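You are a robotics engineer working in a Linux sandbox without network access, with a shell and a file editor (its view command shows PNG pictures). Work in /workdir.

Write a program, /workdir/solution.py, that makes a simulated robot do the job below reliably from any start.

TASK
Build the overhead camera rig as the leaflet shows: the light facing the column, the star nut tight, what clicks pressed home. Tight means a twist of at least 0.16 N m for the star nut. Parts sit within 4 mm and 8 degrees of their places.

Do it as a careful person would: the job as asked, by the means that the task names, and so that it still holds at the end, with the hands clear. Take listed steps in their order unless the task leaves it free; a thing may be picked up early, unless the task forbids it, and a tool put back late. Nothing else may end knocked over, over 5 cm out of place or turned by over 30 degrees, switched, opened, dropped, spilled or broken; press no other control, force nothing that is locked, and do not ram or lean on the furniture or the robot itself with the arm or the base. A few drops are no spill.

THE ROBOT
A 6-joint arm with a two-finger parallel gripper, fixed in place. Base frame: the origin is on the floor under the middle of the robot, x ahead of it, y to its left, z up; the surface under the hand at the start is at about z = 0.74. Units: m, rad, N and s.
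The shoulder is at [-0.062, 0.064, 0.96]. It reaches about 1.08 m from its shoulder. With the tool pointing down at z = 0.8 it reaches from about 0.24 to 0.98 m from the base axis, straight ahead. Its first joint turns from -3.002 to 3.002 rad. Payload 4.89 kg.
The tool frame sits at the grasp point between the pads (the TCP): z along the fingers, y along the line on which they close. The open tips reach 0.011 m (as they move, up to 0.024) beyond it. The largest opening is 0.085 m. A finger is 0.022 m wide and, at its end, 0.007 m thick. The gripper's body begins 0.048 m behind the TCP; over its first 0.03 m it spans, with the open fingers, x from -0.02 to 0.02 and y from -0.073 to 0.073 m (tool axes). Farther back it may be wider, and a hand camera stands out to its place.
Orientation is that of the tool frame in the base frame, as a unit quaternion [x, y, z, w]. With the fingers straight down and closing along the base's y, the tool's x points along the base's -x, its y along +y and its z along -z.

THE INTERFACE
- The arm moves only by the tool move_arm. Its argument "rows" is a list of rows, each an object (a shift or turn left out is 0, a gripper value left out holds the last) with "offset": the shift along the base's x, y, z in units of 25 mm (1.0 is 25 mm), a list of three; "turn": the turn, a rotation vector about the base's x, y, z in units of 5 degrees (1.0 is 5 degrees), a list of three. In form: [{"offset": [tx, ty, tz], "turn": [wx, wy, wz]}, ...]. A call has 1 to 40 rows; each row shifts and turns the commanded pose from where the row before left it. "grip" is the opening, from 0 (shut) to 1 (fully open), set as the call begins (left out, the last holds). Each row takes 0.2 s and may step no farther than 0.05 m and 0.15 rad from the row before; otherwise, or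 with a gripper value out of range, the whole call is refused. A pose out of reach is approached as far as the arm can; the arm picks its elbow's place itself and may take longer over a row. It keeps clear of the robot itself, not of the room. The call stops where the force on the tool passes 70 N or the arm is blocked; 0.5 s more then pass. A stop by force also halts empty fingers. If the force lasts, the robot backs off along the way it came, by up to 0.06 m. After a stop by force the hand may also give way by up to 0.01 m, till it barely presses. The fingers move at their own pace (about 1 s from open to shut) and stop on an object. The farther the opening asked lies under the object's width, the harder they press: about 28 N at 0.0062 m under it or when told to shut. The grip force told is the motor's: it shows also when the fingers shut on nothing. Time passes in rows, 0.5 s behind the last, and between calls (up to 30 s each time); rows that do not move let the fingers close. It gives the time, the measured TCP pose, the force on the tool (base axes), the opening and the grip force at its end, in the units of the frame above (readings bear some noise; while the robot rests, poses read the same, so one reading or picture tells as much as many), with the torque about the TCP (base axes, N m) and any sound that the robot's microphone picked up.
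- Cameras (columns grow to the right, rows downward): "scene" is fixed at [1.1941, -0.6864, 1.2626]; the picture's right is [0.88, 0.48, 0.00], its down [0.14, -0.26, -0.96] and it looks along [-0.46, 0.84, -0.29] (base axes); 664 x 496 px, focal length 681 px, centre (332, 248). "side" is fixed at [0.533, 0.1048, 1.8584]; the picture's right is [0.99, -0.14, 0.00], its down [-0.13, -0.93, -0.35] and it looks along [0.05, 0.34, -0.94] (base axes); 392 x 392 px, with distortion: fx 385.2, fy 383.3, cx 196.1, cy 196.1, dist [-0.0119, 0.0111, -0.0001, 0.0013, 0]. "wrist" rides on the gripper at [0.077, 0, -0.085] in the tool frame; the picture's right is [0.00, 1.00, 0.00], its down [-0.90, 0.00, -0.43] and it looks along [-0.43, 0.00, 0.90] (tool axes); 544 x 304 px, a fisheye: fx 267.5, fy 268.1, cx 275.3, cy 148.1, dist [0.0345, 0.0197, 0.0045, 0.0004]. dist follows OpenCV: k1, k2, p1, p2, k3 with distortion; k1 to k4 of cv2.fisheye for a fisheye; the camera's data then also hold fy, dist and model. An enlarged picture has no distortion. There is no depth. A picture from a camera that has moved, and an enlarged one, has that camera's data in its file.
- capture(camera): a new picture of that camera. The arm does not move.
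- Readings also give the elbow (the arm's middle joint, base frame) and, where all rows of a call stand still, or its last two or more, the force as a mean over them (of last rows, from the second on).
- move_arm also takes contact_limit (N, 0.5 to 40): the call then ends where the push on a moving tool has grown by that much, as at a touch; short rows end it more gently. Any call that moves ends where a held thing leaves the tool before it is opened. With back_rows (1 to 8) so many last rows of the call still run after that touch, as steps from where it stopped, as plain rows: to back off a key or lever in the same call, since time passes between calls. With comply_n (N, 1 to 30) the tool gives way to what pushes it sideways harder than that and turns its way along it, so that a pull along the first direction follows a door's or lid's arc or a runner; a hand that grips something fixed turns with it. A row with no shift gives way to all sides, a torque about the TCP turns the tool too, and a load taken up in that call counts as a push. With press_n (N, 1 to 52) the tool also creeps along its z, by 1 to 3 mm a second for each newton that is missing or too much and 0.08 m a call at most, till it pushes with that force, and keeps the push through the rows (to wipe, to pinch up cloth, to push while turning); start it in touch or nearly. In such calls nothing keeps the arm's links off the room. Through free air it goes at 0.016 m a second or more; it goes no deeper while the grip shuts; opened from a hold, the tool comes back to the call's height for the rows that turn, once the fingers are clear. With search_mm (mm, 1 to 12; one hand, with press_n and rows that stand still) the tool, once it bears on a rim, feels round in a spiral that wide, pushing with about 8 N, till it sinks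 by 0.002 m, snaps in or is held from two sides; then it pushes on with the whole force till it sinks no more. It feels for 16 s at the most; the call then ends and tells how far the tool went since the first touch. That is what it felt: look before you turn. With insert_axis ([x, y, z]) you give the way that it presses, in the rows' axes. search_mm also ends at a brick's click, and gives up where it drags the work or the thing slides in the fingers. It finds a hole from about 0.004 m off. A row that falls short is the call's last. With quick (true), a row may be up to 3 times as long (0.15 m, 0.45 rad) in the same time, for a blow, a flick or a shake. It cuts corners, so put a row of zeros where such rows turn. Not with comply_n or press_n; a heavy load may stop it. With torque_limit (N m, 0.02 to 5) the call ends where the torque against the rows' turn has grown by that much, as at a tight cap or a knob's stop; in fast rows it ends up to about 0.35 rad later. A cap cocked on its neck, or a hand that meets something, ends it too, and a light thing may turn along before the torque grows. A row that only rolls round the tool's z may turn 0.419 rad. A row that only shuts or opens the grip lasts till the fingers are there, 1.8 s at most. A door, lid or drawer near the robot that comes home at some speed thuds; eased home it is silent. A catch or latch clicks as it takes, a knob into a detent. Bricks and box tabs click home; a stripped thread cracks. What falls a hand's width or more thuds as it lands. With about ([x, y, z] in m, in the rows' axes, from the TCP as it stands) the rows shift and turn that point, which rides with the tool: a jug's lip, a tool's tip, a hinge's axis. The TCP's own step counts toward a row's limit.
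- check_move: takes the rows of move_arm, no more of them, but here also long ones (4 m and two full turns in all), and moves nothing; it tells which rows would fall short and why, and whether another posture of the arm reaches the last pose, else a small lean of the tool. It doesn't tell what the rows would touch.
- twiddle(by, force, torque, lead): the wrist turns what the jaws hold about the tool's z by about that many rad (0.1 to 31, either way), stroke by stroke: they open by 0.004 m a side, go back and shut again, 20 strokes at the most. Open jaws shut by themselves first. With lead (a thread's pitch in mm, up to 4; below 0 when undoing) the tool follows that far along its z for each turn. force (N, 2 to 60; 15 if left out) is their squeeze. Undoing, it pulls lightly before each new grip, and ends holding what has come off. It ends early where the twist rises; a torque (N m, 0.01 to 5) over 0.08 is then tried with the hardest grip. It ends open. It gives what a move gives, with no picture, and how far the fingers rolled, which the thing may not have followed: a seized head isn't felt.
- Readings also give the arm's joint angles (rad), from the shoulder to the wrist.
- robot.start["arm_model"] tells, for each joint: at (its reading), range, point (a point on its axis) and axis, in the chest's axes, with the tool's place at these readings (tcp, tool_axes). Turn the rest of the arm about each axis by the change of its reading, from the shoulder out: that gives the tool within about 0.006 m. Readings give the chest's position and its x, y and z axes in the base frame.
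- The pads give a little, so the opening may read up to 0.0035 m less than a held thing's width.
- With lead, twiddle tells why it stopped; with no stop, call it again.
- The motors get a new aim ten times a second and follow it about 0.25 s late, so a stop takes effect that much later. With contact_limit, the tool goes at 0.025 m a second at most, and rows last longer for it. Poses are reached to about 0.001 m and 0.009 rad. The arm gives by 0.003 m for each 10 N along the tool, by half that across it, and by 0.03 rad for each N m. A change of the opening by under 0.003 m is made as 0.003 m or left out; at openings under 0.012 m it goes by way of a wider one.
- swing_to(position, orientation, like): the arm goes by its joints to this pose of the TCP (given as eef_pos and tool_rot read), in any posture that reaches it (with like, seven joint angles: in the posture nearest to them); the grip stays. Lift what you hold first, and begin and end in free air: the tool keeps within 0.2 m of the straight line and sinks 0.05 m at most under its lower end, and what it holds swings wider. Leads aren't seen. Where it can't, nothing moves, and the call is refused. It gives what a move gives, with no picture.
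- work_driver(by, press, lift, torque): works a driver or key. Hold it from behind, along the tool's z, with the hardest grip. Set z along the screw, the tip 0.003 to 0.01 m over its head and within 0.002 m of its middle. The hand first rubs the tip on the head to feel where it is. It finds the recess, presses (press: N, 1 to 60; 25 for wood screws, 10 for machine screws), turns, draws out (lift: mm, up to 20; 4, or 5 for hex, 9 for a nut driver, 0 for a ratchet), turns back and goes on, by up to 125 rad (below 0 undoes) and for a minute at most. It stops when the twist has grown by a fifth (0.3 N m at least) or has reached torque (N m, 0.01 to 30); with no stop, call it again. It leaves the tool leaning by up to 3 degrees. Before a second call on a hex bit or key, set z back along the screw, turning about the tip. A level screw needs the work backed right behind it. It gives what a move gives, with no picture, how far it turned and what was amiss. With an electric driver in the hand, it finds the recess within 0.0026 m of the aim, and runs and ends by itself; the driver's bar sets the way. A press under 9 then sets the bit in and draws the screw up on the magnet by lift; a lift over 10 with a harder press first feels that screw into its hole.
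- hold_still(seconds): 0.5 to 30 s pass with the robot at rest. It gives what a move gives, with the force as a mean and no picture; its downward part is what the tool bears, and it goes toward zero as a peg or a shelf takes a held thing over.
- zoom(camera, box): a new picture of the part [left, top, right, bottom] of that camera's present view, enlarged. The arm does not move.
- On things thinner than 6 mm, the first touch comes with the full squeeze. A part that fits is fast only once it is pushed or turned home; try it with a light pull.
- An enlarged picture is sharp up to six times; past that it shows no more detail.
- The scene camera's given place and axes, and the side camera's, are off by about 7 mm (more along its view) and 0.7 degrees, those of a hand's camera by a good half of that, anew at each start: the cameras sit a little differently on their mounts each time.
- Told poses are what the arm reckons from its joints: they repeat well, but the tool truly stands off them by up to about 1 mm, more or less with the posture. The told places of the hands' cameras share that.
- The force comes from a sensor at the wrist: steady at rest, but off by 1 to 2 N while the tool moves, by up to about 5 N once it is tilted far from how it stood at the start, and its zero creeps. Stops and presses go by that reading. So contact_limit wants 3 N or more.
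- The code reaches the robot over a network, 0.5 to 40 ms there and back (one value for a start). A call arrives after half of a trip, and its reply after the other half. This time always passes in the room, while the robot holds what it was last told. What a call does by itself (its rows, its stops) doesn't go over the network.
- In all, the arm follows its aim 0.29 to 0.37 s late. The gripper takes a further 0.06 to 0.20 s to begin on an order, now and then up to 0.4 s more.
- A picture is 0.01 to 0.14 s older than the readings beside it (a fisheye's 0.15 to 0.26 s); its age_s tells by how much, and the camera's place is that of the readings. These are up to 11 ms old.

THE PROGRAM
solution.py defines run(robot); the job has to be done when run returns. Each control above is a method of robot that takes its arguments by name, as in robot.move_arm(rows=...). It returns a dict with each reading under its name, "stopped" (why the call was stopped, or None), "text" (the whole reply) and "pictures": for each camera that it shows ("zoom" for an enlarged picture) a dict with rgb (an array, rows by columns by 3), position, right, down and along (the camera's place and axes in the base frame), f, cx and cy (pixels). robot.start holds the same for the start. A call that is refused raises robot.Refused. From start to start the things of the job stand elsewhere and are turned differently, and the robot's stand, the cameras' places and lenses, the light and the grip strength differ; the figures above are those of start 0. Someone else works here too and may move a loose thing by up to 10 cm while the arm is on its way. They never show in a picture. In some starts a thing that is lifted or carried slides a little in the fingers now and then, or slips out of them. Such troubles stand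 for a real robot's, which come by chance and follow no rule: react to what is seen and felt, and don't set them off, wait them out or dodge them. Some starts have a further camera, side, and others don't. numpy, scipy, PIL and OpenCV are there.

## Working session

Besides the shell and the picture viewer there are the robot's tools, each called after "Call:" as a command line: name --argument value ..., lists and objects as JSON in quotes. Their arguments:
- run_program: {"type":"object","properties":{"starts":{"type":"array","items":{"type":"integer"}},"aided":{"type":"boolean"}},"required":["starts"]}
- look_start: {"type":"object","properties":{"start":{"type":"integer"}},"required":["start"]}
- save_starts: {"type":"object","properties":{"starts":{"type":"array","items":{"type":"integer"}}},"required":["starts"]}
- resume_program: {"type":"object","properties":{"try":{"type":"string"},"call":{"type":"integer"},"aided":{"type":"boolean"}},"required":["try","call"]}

Start 0 reads:
time_s: 0.0
eef_pos: [0.2119, 0.5764, 1.0229]
tool_rot: [-0.001, 1.0, 0.001, 0.001]
wrist_force: [0.0, 0.0, 0.0]
ft_torque: [0.0, 0.0, 0.0]
width: 0.0851
gripper_force: 0.1
joint angles: [1.087, 0.246, 0.0, 1.602, 1.85, 1.571, 1.086]
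elbow: [0.1019, 0.0952, 1.3719]
chest position: [-0.0002, -0.0001, 0.96]
chest axes: [[1.0, 0.0, 0.0], [0.0, 1.0, 0.0], [0.0, 0.0, 1.0]]
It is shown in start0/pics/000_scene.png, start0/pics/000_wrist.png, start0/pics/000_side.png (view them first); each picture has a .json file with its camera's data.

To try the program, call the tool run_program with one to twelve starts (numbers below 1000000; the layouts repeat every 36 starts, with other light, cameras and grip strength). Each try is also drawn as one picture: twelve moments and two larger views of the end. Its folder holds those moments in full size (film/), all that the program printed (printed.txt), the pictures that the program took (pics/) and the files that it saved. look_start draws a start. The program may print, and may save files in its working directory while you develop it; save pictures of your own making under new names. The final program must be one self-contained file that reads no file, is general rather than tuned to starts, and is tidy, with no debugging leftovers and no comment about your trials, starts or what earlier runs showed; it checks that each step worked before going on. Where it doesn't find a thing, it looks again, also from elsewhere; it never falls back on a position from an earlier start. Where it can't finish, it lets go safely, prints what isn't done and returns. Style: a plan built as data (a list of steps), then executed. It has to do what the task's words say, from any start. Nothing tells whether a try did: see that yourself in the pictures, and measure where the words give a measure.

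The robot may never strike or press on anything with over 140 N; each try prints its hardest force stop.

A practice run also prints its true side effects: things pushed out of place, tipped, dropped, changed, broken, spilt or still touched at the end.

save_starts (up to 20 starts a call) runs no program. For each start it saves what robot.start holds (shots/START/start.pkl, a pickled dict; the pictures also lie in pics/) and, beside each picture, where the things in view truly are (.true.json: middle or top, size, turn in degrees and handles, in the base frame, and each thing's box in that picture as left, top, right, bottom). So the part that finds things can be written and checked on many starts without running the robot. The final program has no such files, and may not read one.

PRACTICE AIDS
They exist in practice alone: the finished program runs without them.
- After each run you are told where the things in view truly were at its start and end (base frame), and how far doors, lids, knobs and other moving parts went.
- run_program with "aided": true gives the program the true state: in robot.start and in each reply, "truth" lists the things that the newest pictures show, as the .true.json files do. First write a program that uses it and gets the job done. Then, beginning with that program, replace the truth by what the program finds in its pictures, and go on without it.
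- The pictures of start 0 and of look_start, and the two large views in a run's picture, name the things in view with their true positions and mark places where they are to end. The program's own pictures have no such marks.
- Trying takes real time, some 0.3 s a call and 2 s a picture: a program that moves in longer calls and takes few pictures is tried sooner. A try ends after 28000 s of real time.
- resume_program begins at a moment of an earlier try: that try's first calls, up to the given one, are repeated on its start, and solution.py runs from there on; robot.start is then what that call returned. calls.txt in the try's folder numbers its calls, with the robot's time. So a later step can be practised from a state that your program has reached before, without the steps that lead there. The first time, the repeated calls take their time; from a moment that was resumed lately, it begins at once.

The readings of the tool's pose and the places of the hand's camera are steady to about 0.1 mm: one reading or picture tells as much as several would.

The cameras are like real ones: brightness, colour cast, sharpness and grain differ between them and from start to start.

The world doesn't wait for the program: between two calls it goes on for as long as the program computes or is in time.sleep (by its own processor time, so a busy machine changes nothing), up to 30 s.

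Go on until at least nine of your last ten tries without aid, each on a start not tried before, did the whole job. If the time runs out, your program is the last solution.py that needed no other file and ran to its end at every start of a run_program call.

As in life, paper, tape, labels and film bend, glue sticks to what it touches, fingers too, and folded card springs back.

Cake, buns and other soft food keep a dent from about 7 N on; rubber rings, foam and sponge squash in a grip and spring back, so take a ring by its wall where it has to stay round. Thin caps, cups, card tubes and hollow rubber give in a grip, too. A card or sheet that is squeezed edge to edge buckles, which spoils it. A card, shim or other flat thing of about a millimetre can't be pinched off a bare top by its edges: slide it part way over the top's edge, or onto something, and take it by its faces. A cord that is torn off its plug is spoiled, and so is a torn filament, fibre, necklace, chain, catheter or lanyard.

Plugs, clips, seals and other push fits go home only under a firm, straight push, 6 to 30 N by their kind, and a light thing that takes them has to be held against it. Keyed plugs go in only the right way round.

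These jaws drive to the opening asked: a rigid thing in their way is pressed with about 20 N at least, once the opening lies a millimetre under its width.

```bash
cd /workdir; ls -laR . | head -50; cat start0/pics/*.json; nproc; free -g; python3 -c "import cv2, scipy, numpy, sys; print(cv2.__version__, scipy.__version__, numpy.__version__, sys.version)"
```

```text
.:
total 16
drwxr-xr-x  4 agent agent 4096 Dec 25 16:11 .
drwxr-xr-x 22 root  root  4096 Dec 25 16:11 ..
drwxr-xr-x  2 agent agent 4096 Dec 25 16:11 pics
drwxr-xr-x  3 agent agent 4096 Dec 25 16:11 start0

./pics:
total 8
drwxr-xr-x 2 agent agent 4096 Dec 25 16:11 .
drwxr-xr-x 4 agent agent 4096 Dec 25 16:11 ..

./start0:
total 12
drwxr-xr-x 3 agent agent 4096 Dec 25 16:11 .
drwxr-xr-x 4 agent agent 4096 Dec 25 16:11 ..
drwxr-xr-x 2 agent agent 4096 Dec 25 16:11 pics

./start0/pics:
total 876
drwxr-xr-x 2 agent agent   4096 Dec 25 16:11 .
drwxr-xr-x 3 agent agent   4096 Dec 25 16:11 ..
-rw-r--r-- 1 agent agent    198 Jan  1  1970 000_scene.json
-rw-r--r-- 1 agent agent 415183 Jan  1  1970 000_scene.png
-rw-r--r-- 1 agent agent    276 Jan  1  1970 000_side.json
-rw-r--r-- 1 agent agent 239142 Jan  1  1970 000_side.png
-rw-r--r-- 1 agent agent    270 Jan  1  1970 000_wrist.json
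-rw-r--r-- 1 agent agent 214487 Jan  1  1970 000_wrist.png
{"position": [1.1941, -0.6864, 1.2626], "right": [0.8786, 0.4775, 0.0], "down": [0.1403, -0.2582, -0.9558], "along": [-0.4565, 0.8398, -0.2939], "f": 681.4, "cx": 332.0, "cy": 248.0, "age_s": 0.027}{"position": [0.533, 0.1048, 1.8584], "right": [0.9907, -0.1359, 0.0], "down": [-0.1274, -0.9288, -0.3481], "along": [0.0473, 0.3449, -0.9375], "f": 385.2, "cx": 196.1, "cy": 196.1, "fy": 383.3, "dist": [-0.0119, 0.0111, -0.0001, 0.0013, 0], "model": "radial", "age_s": 0.045}{"position": [0.1358, 0.5763, 1.1071], "right": [-0.0019, 1.0, 0.0006], "down": [0.9023, 0.0015, 0.4313], "along": [0.4313, 0.0013, -0.9023], "f": 267.5, "cx": 275.3, "cy": 148.1, "fy": 268.1, "dist": [0.0345, 0.0197, 0.0045, 0.0004], "model": "fisheye", "age_s": 0.197}2
               total        used        free      shared  buff/cache   available
Mem:               3           0           3           0           0           3
Swap:              0           0           0
4.12.0 1.16.1 2.3.5 3.13.15 (main, Aug  5 2026, 12:25:43) [GCC 15.3.0]
```

View /workdir/start0/pics/000_scene.png

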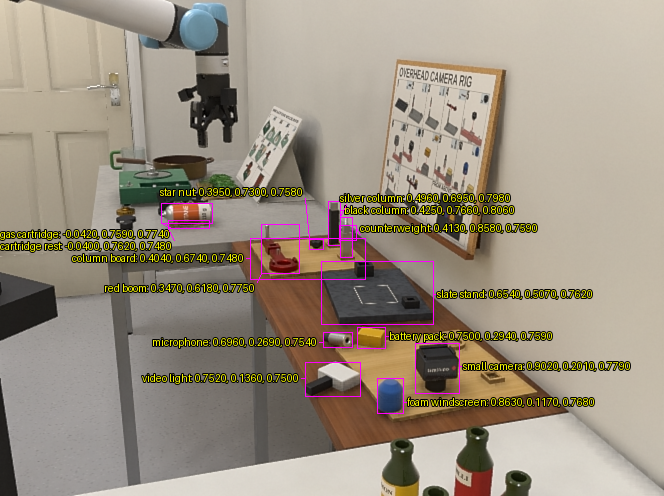

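View /workdir/start0/pics/000_wrist.png

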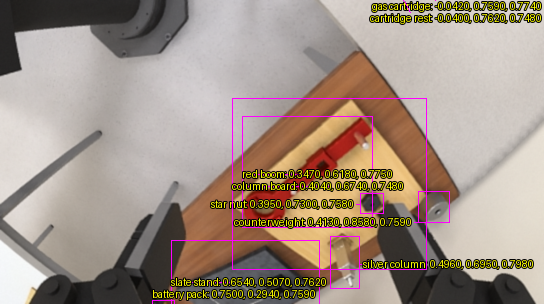

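View /workdir/start0/pics/000_side.png

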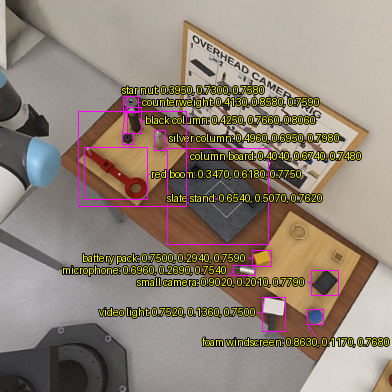

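Call:
save_starts --starts '[0,1,2,3,4,5,6,7,8,9,10,11,12,13,14,15,16,17,18,19]'

```text
shots/0: start.pkl, pics/000_scene.true.json, pics/000_wrist.true.json, pics/000_side.true.json
shots/1: start.pkl, pics/000_scene.true.json, pics/000_wrist.true.json, pics/000_side.true.json
shots/2: start.pkl, pics/000_scene.true.json, pics/000_wrist.true.json, pics/000_side.true.json
shots/3: start.pkl, pics/000_scene.true.json, pics/000_wrist.true.json, pics/000_side.true.json
shots/4: start.pkl, pics/000_scene.true.json, pics/000_wrist.true.json, pics/000_side.true.json
shots/5: start.pkl, pics/000_scene.true.json, pics/000_wrist.true.json, pics/000_side.true.json
shots/6: start.pkl, pics/000_scene.true.json, pics/000_wrist.true.json, pics/000_side.true.json
shots/7: start.pkl, pics/000_scene.true.json, pics/000_wrist.true.json, pics/000_side.true.json
shots/8: start.pkl, pics/000_scene.true.json, pics/000_wrist.true.json, pics/000_side.true.json
shots/9: start.pkl, pics/000_scene.true.json, pics/000_wrist.true.json, pics/000_side.true.json
shots/10: start.pkl, pics/000_scene.true.json, pics/000_wrist.true.json, pics/000_side.true.json
shots/11: start.pkl, pics/000_scene.true.json, pics/000_wrist.true.json, pics/000_side.true.json
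shots/12: start.pkl, pics/000_scene.true.json, pics/000_wrist.true.json, pics/000_side.true.json
shots/13: start.pkl, pics/000_scene.true.json, pics/000_wrist.true.json, pics/000_side.true.json
shots/14: start.pkl, pics/000_scene.true.json, pics/000_wrist.true.json, pics/000_side.true.json
shots/15: start.pkl, pics/000_scene.true.json, pics/000_wrist.true.json, pics/000_side.true.json
shots/16: start.pkl, pics/000_scene.true.json, pics/000_wrist.true.json, pics/000_side.true.json
shots/17: start.pkl, pics/000_scene.true.json, pics/000_wrist.true.json, pics/000_side.true.json
shots/18: start.pkl, pics/000_scene.true.json, pics/000_wrist.true.json, pics/000_side.true.json
shots/19: start.pkl, pics/000_scene.true.json, pics/000_wrist.true.json, pics/000_side.true.json
```

```bash
cd /workdir; cat > solution.py <<'E'
import numpy as np
from PIL import Image
def run(robot):
    s=robot.start
    print({k:v for k,v in s.items() if k!='pictures'})
    print(dir(robot))
    for i,b in enumerate([[375,50,515,270],[385,55,510,140],[380,100,505,190],[375,160,500,260],[240,190,380,290],[310,250,440,330],[300,320,520,420]]):
        r=robot.zoom(camera='scene',box=b)
        print(r['text'])
        print({k:v for k,v in r['pictures']['zoom'].items() if k!='rgb'}, r['pictures']['zoom']['rgb'].shape)
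    for i,b in enumerate([[175,15,375,200],[70,90,190,210],[160,150,270,250],[225,210,365,350]]):
        r=robot.zoom(camera='side',box=b)
        print(r['text'])
E
```

```text
(no output)
```

Call:
run_program --starts '[0]' --aided true

```text
start 0: the program ran to its end; ended at 0 s after 11 calls; force stops 0; side effects: none; picture: runs/002_start0/film.png
truly, at the start (base frame, m): slate stand middle [0.654, 0.507, 0.762], turned -53.0 degrees; red boom middle [0.347, 0.618, 0.775], turned -45.0 degrees; counterweight middle [0.413, 0.858, 0.759], turned -167.0 degrees; small camera middle [0.902, 0.201, 0.779], turned -141.0 degrees; black column middle [0.425, 0.766, 0.806], turned -45.0 degrees; silver column middle [0.496, 0.695, 0.798], turned -45.0 degrees; star nut middle [0.395, 0.73, 0.758], turned 91.0 degrees; battery pack middle [0.75, 0.294, 0.759], turned 9.0 degrees; microphone middle [0.696, 0.269, 0.754], turned 138.0 degrees; foam windscreen middle [0.863, 0.117, 0.768], turned -106.0 degrees; video light middle [0.752, 0.136, 0.75], turned -108.0 degrees; column board middle [0.404, 0.674, 0.748], turned -45.0 degrees; gas cartridge middle [-0.042, 0.759, 0.774], turned -45.0 degrees; cartridge rest middle [-0.04, 0.762, 0.748], turned -45.0 degrees
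truly, at the end (base frame, m): slate stand middle [0.654, 0.507, 0.762], turned -53.0 degrees; red boom middle [0.347, 0.618, 0.775], turned -45.0 degrees; counterweight middle [0.413, 0.858, 0.759], turned -167.0 degrees; small camera middle [0.902, 0.201, 0.779], turned -141.0 degrees; black column middle [0.425, 0.766, 0.806], turned -45.0 degrees; silver column middle [0.496, 0.695, 0.798], turned -45.0 degrees; star nut middle [0.395, 0.73, 0.758], turned 91.0 degrees; battery pack middle [0.75, 0.294, 0.759], turned 9.0 degrees; microphone middle [0.696, 0.269, 0.754], turned 138.0 degrees; foam windscreen middle [0.863, 0.117, 0.768], turned -106.0 degrees; video light middle [0.752, 0.136, 0.75], turned -108.0 degrees; column board middle [0.404, 0.674, 0.748], turned -45.0 degrees; gas cartridge middle [-0.042, 0.759, 0.774], turned -45.0 degrees; cartridge rest middle [-0.04, 0.762, 0.748], turned -45.0 degrees
_', '__init_subclass__', '__le__', '__lt__', '__module__', '__ne__', '__new__', '__reduce__', '__reduce_ex__', '__repr__', '__setattr__', '__sizeof__', '__static_attributes__', '__str__', '__subclasshook__', '__weakref__', '_answer', '_n', 'start']
2.25 times; it has an f, cx and cy of its own
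{'position': array([ 1.1941, -0.6864,  1.2626]), 'right': array([0.8786, 0.4775, 0.    ]), 'down': array([ 0.1403, -0.2582, -0.9558]), 'along': array([-0.4565,  0.8398, -0.2939]), 'f': 1536.2, 'cx': 77.2, 'cy': 446.4, 'age_s': 0.024} (496, 664, 3)
5.31 times; it has an f, cx and cy of its own
{'position': array([ 1.1941, -0.6864,  1.2626]), 'right': array([0.8786, 0.4775, 0.    ]), 'down': array([ 0.1403, -0.2582, -0.9558]), 'along': array([-0.4565,  0.8398, -0.2939]), 'f': 3619.5, 'cx': -281.5, 'cy': 1047.5, 'age_s': 0.021} (496, 664, 3)
5.31 times; it has an f, cx and cy of its own
{'position': array([ 1.1941, -0.6864,  1.2626]), 'right': array([0.8786, 0.4775, 0.    ]), 'down': array([ 0.1403, -0.2582, -0.9558]), 'along': array([-0.4565,  0.8398, -0.2939]), 'f': 3619.5, 'cx': -255.0, 'cy': 795.1, 'age_s': 0.051} (496, 664, 3)
4.96 times; it has an f, cx and cy of its own
{'position': array([ 1.1941, -0.6864,  1.2626]), 'right': array([0.8786, 0.4775, 0.    ]), 'down': array([ 0.1403, -0.2582, -0.9558]), 'along': array([-0.4565,  0.8398, -0.2939]), 'f': 3379.6, 'cx': -191.3, 'cy': 436.5, 'age_s': 0.048} (496, 664, 3)
4.74 times; it has an f, cx and cy of its own
{'position': array([ 1.1941, -0.6864,  1.2626]), 'right': array([0.8786, 0.4775, 0.    ]), 'down': array([ 0.1403, -0.2582, -0.9558]), 'along': array([-0.4565,  0.8398, -0.2939]), 'f': 3231.7, 'cx': 436.3, 'cy': 285.9, 'age_s': 0.045} (496, 664, 3)
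5.11 times; it has an f, cx and cy of its own
{'position': array([ 1.1941, -0.6864,  1.2626]), 'right': array([0.8786, 0.4775, 0.    ]), 'down': array([ 0.1403, -0.2582, -0.9558]), 'along': array([-0.4565,  0.8398, -0.2939]), 'f': 3480.3, 'cx': 112.4, 'cy': 33.5, 'age_s': 0.042} (496, 664, 3)
3.02 times; it has an f, cx and cy of its own
{'position': array([ 1.1941, -0.6864,  1.2626]), 'right': array([0.8786, 0.4775, 0.    ]), 'down': array([ 0.1403, -0.2582, -0.9558]), 'along': array([-0.4565,  0.8398, -0.2939]), 'f': 2056.5, 'cx': 96.6, 'cy': -120.2, 'age_s': 0.038} (496, 664, 3)
1.96 times; it has an f, cx and cy of its own
3.24 times; it has an f, cx and cy of its own
3.56 times; it has an f, cx and cy of its own
2.78 times; it has an f, cx and cy of its own
```

```bash
cd /workdir; ls -R runs/002_start0 | head -60; cat runs/002_start0/printed.txt | head -c 6000; cat shots/0/pics/000_scene.true.json
```

```text
runs/002_start0:
calls.txt
film
film.png
pics
printed.txt
solution.py

runs/002_start0/film:
00_0s.png
01_0s.png
02_0s.png
03_0s.png
04_0s.png
05_0s.png
06_0s.png
07_0s.png
08_0s.png
09_0s.png
10_0s.png
11_0s.png

runs/002_start0/pics:
000_scene.json
000_scene.png
000_side.json
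000_side.png
000_wrist.json
000_wrist.png
001_zoom.json
001_zoom.png
002_zoom.json
002_zoom.png
003_zoom.json
003_zoom.png
004_zoom.json
004_zoom.png
005_zoom.json
005_zoom.png
006_zoom.json
006_zoom.png
007_zoom.json
007_zoom.png
008_zoom.json
008_zoom.png
009_zoom.json
009_zoom.png
010_zoom.json
010_zoom.png
011_zoom.json
011_zoom.png
{'stopped': None, 'text': 'time_s: 0.0\neef_pos: [0.2119, 0.5764, 1.0229]\ntool_rot: [-0.001, 1.0, 0.001, 0.001]\nwrist_force: [0.0, 0.0, 0.0]\nft_torque: [0.0, 0.0, 0.0]\nwidth: 0.0851\ngripper_force: 0.1\njoint angles: [1.087, 0.246, 0.0, 1.602, 1.85, 1.571, 1.086]\nelbow: [0.1019, 0.0952, 1.3719]\nchest position: [-0.0002, -0.0001, 0.96]\nchest axes: [[1.0, 0.0, 0.0], [0.0, 1.0, 0.0], [0.0, 0.0, 1.0]]', 'time_s': 0.0, 'eef_pos': [0.2119, 0.5764, 1.0229], 'tool_rot': [-0.001, 1.0, 0.001, 0.001], 'wrist_force': [0.0, 0.0, 0.0], 'ft_torque': [0.0, 0.0, 0.0], 'width': 0.0851, 'gripper_force': 0.1, 'joint angles': [1.087, 0.246, 0.0, 1.602, 1.85, 1.571, 1.086], 'elbow': [0.1019, 0.0952, 1.3719], 'chest position': [-0.0002, -0.0001, 0.96], 'chest axes': [[1.0, 0.0, 0.0], [0.0, 1.0, 0.0], [0.0, 0.0, 1.0]], 'truth': [{'name': 'slate stand', 'centre': [0.654, 0.507, 0.762], 'size': [0.26, 0.18, 0.044], 'yaw': -53.0, 'tilt': 0, 'foot_top_z': [0.74, 0.784]}, {'name': 'red boom', 'centre': [0.347, 0.618, 0.775], 'size': [0.239, 0.066, 0.054], 'yaw': -45.0, 'tilt': 0, 'foot_top_z': [0.748, 0.802]}, {'name': 'counterweight', 'centre': [0.413, 0.858, 0.759], 'size': [0.046, 0.046, 0.028], 'yaw': -167.0, 'tilt': 13, 'foot_top_z': [0.738, 0.779]}, {'name': 'small camera', 'centre': [0.902, 0.201, 0.779], 'size': [0.054, 0.044, 0.063], 'yaw': -141.0, 'tilt': 0, 'foot_top_z': [0.748, 0.811]}, {'name': 'black column', 'centre': [0.425, 0.766, 0.806], 'size':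 [0.022, 0.022, 0.116], 'yaw': -45.0, 'tilt': 0, 'foot_top_z': [0.748, 0.864]}, {'name': 'silver column', 'centre': [0.496, 0.695, 0.798], 'size': [0.022, 0.022, 0.1], 'yaw': -45.0, 'tilt': 0, 'foot_top_z': [0.748, 0.848]}, {'name': 'star nut', 'centre': [0.395, 0.73, 0.758], 'size': [0.033, 0.033, 0.02], 'yaw': 91.0, 'tilt': 0, 'foot_top_z': [0.748, 0.768]}, {'name': 'battery pack', 'centre': [0.75, 0.294, 0.759], 'size': [0.042, 0.03, 0.022], 'yaw': 9.0, 'tilt': 0, 'foot_top_z': [0.748, 0.77]}, {'name': 'microphone', 'centre': [0.696, 0.269, 0.754], 'size': [0.022, 0.022, 0.06], 'yaw': 138.0, 'tilt': 104, 'foot_top_z': [0.736, 0.773]}, {'name': 'foam windscreen', 'centre': [0.863, 0.117, 0.768], 'size': [0.036, 0.036, 0.041], 'yaw': -106.0, 'tilt': 0, 'foot_top_z': [0.748, 0.789]}, {'name': 'video light', 'centre': [0.752, 0.136, 0.75], 'size': [0.02, 0.056, 0.085], 'yaw': -108.0, 'tilt': 90, 'foot_top_z': [0.74, 0.76]}, {'name': 'column board', 'centre': [0.404, 0.674, 0.748], 'size': [0.25, 0.24, 0.016], 'yaw': -45.0, 'tilt': 0, 'foot_top_z': [0.74, 0.756]}, {'name': 'gas cartridge', 'centre': [-0.042, 0.759, 0.774], 'size': [0.052, 0.138, 0.052], 'yaw': -45.0, 'tilt': 0, 'foot_top_z': [0.748, 0.8]}, {'name': 'cartridge rest', 'centre': [-0.04, 0.762, 0.748], 'size': [0.05, 0.11, 0.016], 'yaw': -45.0, 'tilt': 0, 'foot_top_z': [0.74, 0.756]}], 'arm_model': {'at': [1.08682, 0.24592, 0.0, 1.60221, 1.8497, 1.57132, 1.08507], 'range': [[-2.96706, 2.96706], [-1.65806, 1.95477], [0.0, 0.0], [0.03491, 2.86234], [-1.15192, 4.76475], [-2.96706, 2.96706], [-3.05433, 3.05433]], 'point': [[0.06, 0.0, 0.0], [-0.0621, 0.0642, 0.0], [-0.0621, 0.0642, 0.0], [0.102, 0.0948, 0.4122], [0.2774, 0.4286, 0.3049], [0.165, 0.4877, 0.3049], [0.2116, 0.5763, 0.205]], 'axis': [[0.0, 0.0, 1.0],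 [-0.8851, 0.4653, 0.0], [0.0, 0.0, 0.0], [-0.8851, 0.4653, 0.0], [0.8851, -0.4653, 0.0], [-0.4653, -0.8851, -0.0015], [0.0012, 0.001, -1.0]], 'slides': [False, False, False, False, False, False, False], 'tcp': [0.2118, 0.5764, 0.063], 'tool_axes': [[-1.0, -0.0017, -0.0012], [-0.0017, 1.0, 0.001], [0.0012, 0.001, -1.0]]}}
['Refused', '__class__', '__delattr__', '__dict__', '__dir__', '__doc__', '__eq__', '__firstlineno__', '__format__', '__ge__', '__getattr__', '__getattribute__', '__getstate__', '__gt__', '__hash__', '__init__', '__init_subclass__', '__le__', '__lt__', '__module__', '__ne__', '__new__', '__reduce__', '__reduce_ex__', '__repr__', '__setattr__', '__sizeof__', '__static_attributes__', '__str__', '__subclasshook__', '__weakref__', '_answer', '_n', 'start']
2.25 times; it has an f, cx and cy of its own
{'position': array([ 1.1941, -0.6864,  1.2626]), 'right': array([0.8786, 0.4775, 0.    ]), 'down': array([ 0.1403, -0.2582, -0.9558]), 'along': array([-0.4565,  0.8398, -0.2939]), 'f': 1536.2, 'cx': 77.2, 'cy': 446.4, 'age_s': 0.024} (496, 664, 3)
5.31 times; it has an f, cx and cy of its own
{'position': array([ 1.1941, -0.6864,  1.2626]), 'right': array([0.8786, 0.4775, 0.    ]), 'down': array([ 0.1403, -0.2582, -0.9558]), 'along': array([-0.4565,  0.8398, -0.2939]), 'f': 3619.5, 'cx': -281.5, 'cy': 1047.5, 'age_s': 0.021} (496, 664, 3)
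5.31 times; it has an f, cx and cy of its own
{'position': array([ 1.1941, -0.6864,  1.2626]), 'right': array([0.8786, 0.4775, 0.    ]), 'down': array([ 0.1403, -0.2582, -0.9558]), 'along': array([-0.4565,  0.8398, -0.2939]), 'f': 3619.5, 'cx': -255.0, 'cy': 795.1, 'age_s': 0.051} (496, 664, 3)
4.96 times; it has an f, cx and cy of its own
{'position': array([ 1.1941, -0.6864,  1.2626]), 'right': array([0.8786, 0.4775, 0.    ]), 'down': array([ 0.1403, -0.2582, -0.9558]), 'along': array([-0.4565,  0.8398, -0.2939]), 'f': 3379.6, 'cx': -191.3, 'cy': 436.5, 'age_s': 0.048} (496, 664, 3)
4.74 times; it has an f, cx and cy of its own
{'position': array([ 1.1941, -0.6864,  1.2626]), 'right': array([0.8786, 0.4775, 0.    ]), 'down': array([ 0.1403, -0.2582, -0.9558]), 'along': array([-0.4565,  0.8398, -0.2939]), 'f': 3231.7, 'cx': 436.3, 'cy': 285.9, 'age_s': 0.045} (496, 664, 3)
5.11 times; it has an f, cx and cy of its own
{'position': array([ 1.1941, -0.6864,  1.2626]), 'right': array([0.8786, 0.4775, 0.    ]), 'down': array([ 0.1403, -0.2582, -0.9558]), 'along': array([-0.4565,  0.8398, -0.2939]), 'f': 3480.3, 'cx': 112.4, 'cy': 33.5, 'age_s': 0.042} (496, 664, 3)
3.02 times; it has an f, cx and cy of its own
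{'position': array([ 1.1941, -0.6864,  1.2626]), 'right': array([0.8786, 0.4775, 0.    ]), 'down': array([ 0.1403, -0.2582, -0.9558]), '{"time_s": 0.0, "things": [{"name": "slate stand", "centre": [0.654, 0.507, 0.762], "size": [0.26, 0.18, 0.044], "yaw": -53.0, "tilt": 0, "foot_top_z": [0.74, 0.784], "box": [321, 261, 433, 324]}, {"name": "red boom", "centre": [0.347, 0.618, 0.775], "size": [0.239, 0.066, 0.054], "yaw": -45.0, "tilt": 0, "foot_top_z": [0.748, 0.802], "box": [261, 224, 299, 273]}, {"name": "counterweight", "centre": [0.413, 0.858, 0.759], "size": [0.046, 0.046, 0.028], "yaw": -167.0, "tilt": 13, "foot_top_z": [0.738, 0.779], "box": [339, 225, 356, 240]}, {"name": "small camera", "centre": [0.902, 0.201, 0.779], "size": [0.054, 0.044, 0.063], "yaw": -141.0, "tilt": 0, "foot_top_z": [0.748, 0.811], "box": [415, 343, 459, 393]}, {"name": "black column", "centre": [0.425, 0.766, 0.806], "size": [0.022, 0.022, 0.116], "yaw": -45.0, "tilt": 0, "foot_top_z": [0.748, 0.864], "box": [328, 201, 340, 245]}, {"name": "silver column", "centre": [0.496, 0.695, 0.798], "size": [0.022, 0.022, 0.1], "yaw": -45.0, "tilt": 0, "foot_top_z": [0.748, 0.848], "box": [340, 217, 352, 257]}, {"name": "star nut", "centre": [0.395, 0.73, 0.758], "size": [0.033, 0.033, 0.02], "yaw": 91.0, "tilt": 0, "foot_top_z": [0.748, 0.768], "box": [309, 239, 323, 249]}, {"name": "battery pack", "centre": [0.75, 0.294, 0.759], "size": [0.042, 0.03, 0.022], "yaw": 9.0, "tilt": 0, "foot_top_z": [0.748, 0.77], "box": [357, 327, 385, 348]}, {"name": "microphone", "centre": [0.696, 0.269, 0.754], "size": [0.022, 0.022, 0.06], "yaw": 138.0, "tilt": 104, "foot_top_z": [0.736, 0.773], "box": [323, 332, 352, 347]}, {"name": "foam windscreen", "centre": [0.863, 0.117, 0.768], "size": [0.036, 0.036, 0.041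], "yaw": -106.0, "tilt": 0, "foot_top_z": [0.748, 0.789], "box": [377, 378, 403, 413]}, {"name": "video light", "centre": [0.752, 0.136, 0.75], "size": [0.02, 0.056, 0.085], "yaw": -108.0, "tilt": 90, "foot_top_z": [0.74, 0.76], "box": [305, 362, 360, 396]}, {"name": "column board", "centre": [0.404, 0.674, 0.748], "size": [0.25, 0.24, 0.016], "yaw": -45.0, "tilt": 0, "foot_top_z": [0.74, 0.756], "box": [250, 238, 365, 279]}, {"name": "gas cartridge", "centre": [-0.042, 0.759, 0.774], "size": [0.052, 0.138, 0.052], "yaw": -45.0, "tilt": 0, "foot_top_z": [0.748, 0.8], "box": [161, 203, 212, 223]}, {"name": "cartridge rest", "centre": [-0.04, 0.762, 0.748], "size": [0.05, 0.11, 0.016], "yaw": -45.0, "tilt": 0, "foot_top_z": [0.74, 0.756], "box": [168, 220, 209, 228]}]}
```

View /workdir/runs/002_start0/pics/002_zoom.png

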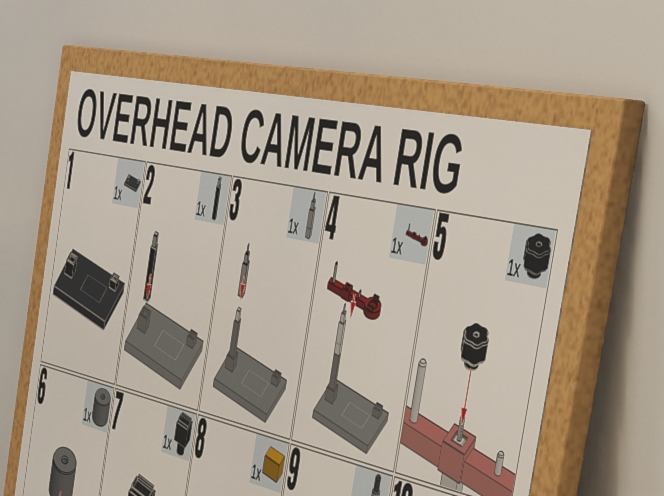

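View /workdir/runs/002_start0/pics/004_zoom.png

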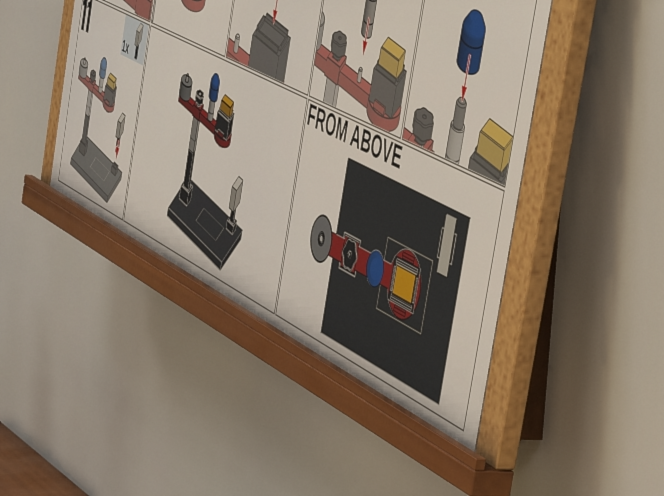

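View /workdir/runs/002_start0/pics/005_zoom.png

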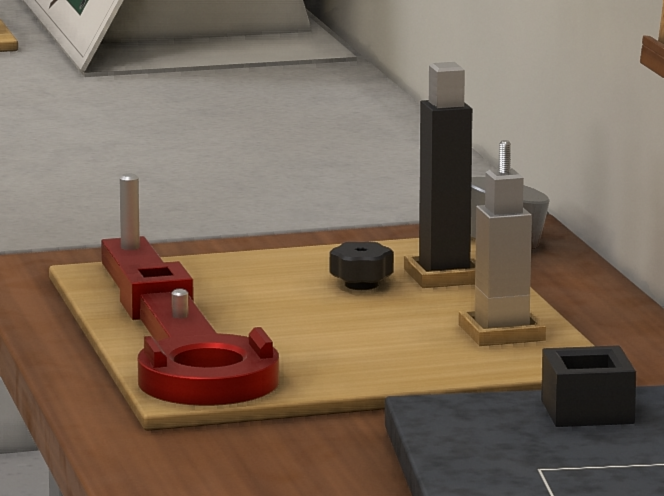

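View /workdir/runs/002_start0/pics/007_zoom.png

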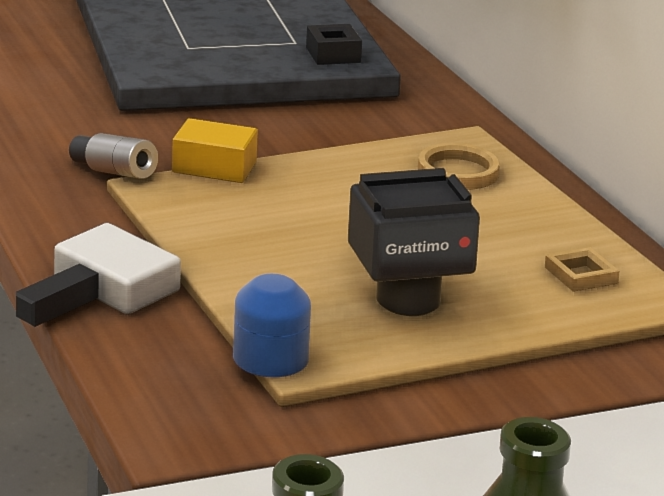

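```bash
cd /workdir; cat > mont.py <<'E'
import sys
from PIL import Image, ImageDraw
def mont(files,out,cols,scale=1.0,label=True):
    ims=[Image.open(f).convert('RGB') if isinstance(f,str) else f for f in files]
    ims=[i.resize((int(i.width*scale),int(i.height*scale)),Image.LANCZOS) for i in ims]
    w=max(i.width for i in ims);h=max(i.height for i in ims)
    rows=(len(ims)+cols-1)//cols
    M=Image.new('RGB',(w*cols,h*rows))
    for k,i in enumerate(ims):
        if label and isinstance(files[k],str):
            ImageDraw.Draw(i).text((2,2),'/'.join(files[k].split('/')[-3:]),fill=(255,0,255))
        M.paste(i,((k%cols)*w,(k//cols)*h))
    M.save(out)
if __name__=='__main__':
    mont(sys.argv[4:],sys.argv[1],int(sys.argv[2]),float(sys.argv[3]))
E
python3 mont.py /tmp/m.png 3 0.9 shots/{1,2,3,4,5,6,7,8,9}/pics/000_scene.png
```

```text
(no output)
```

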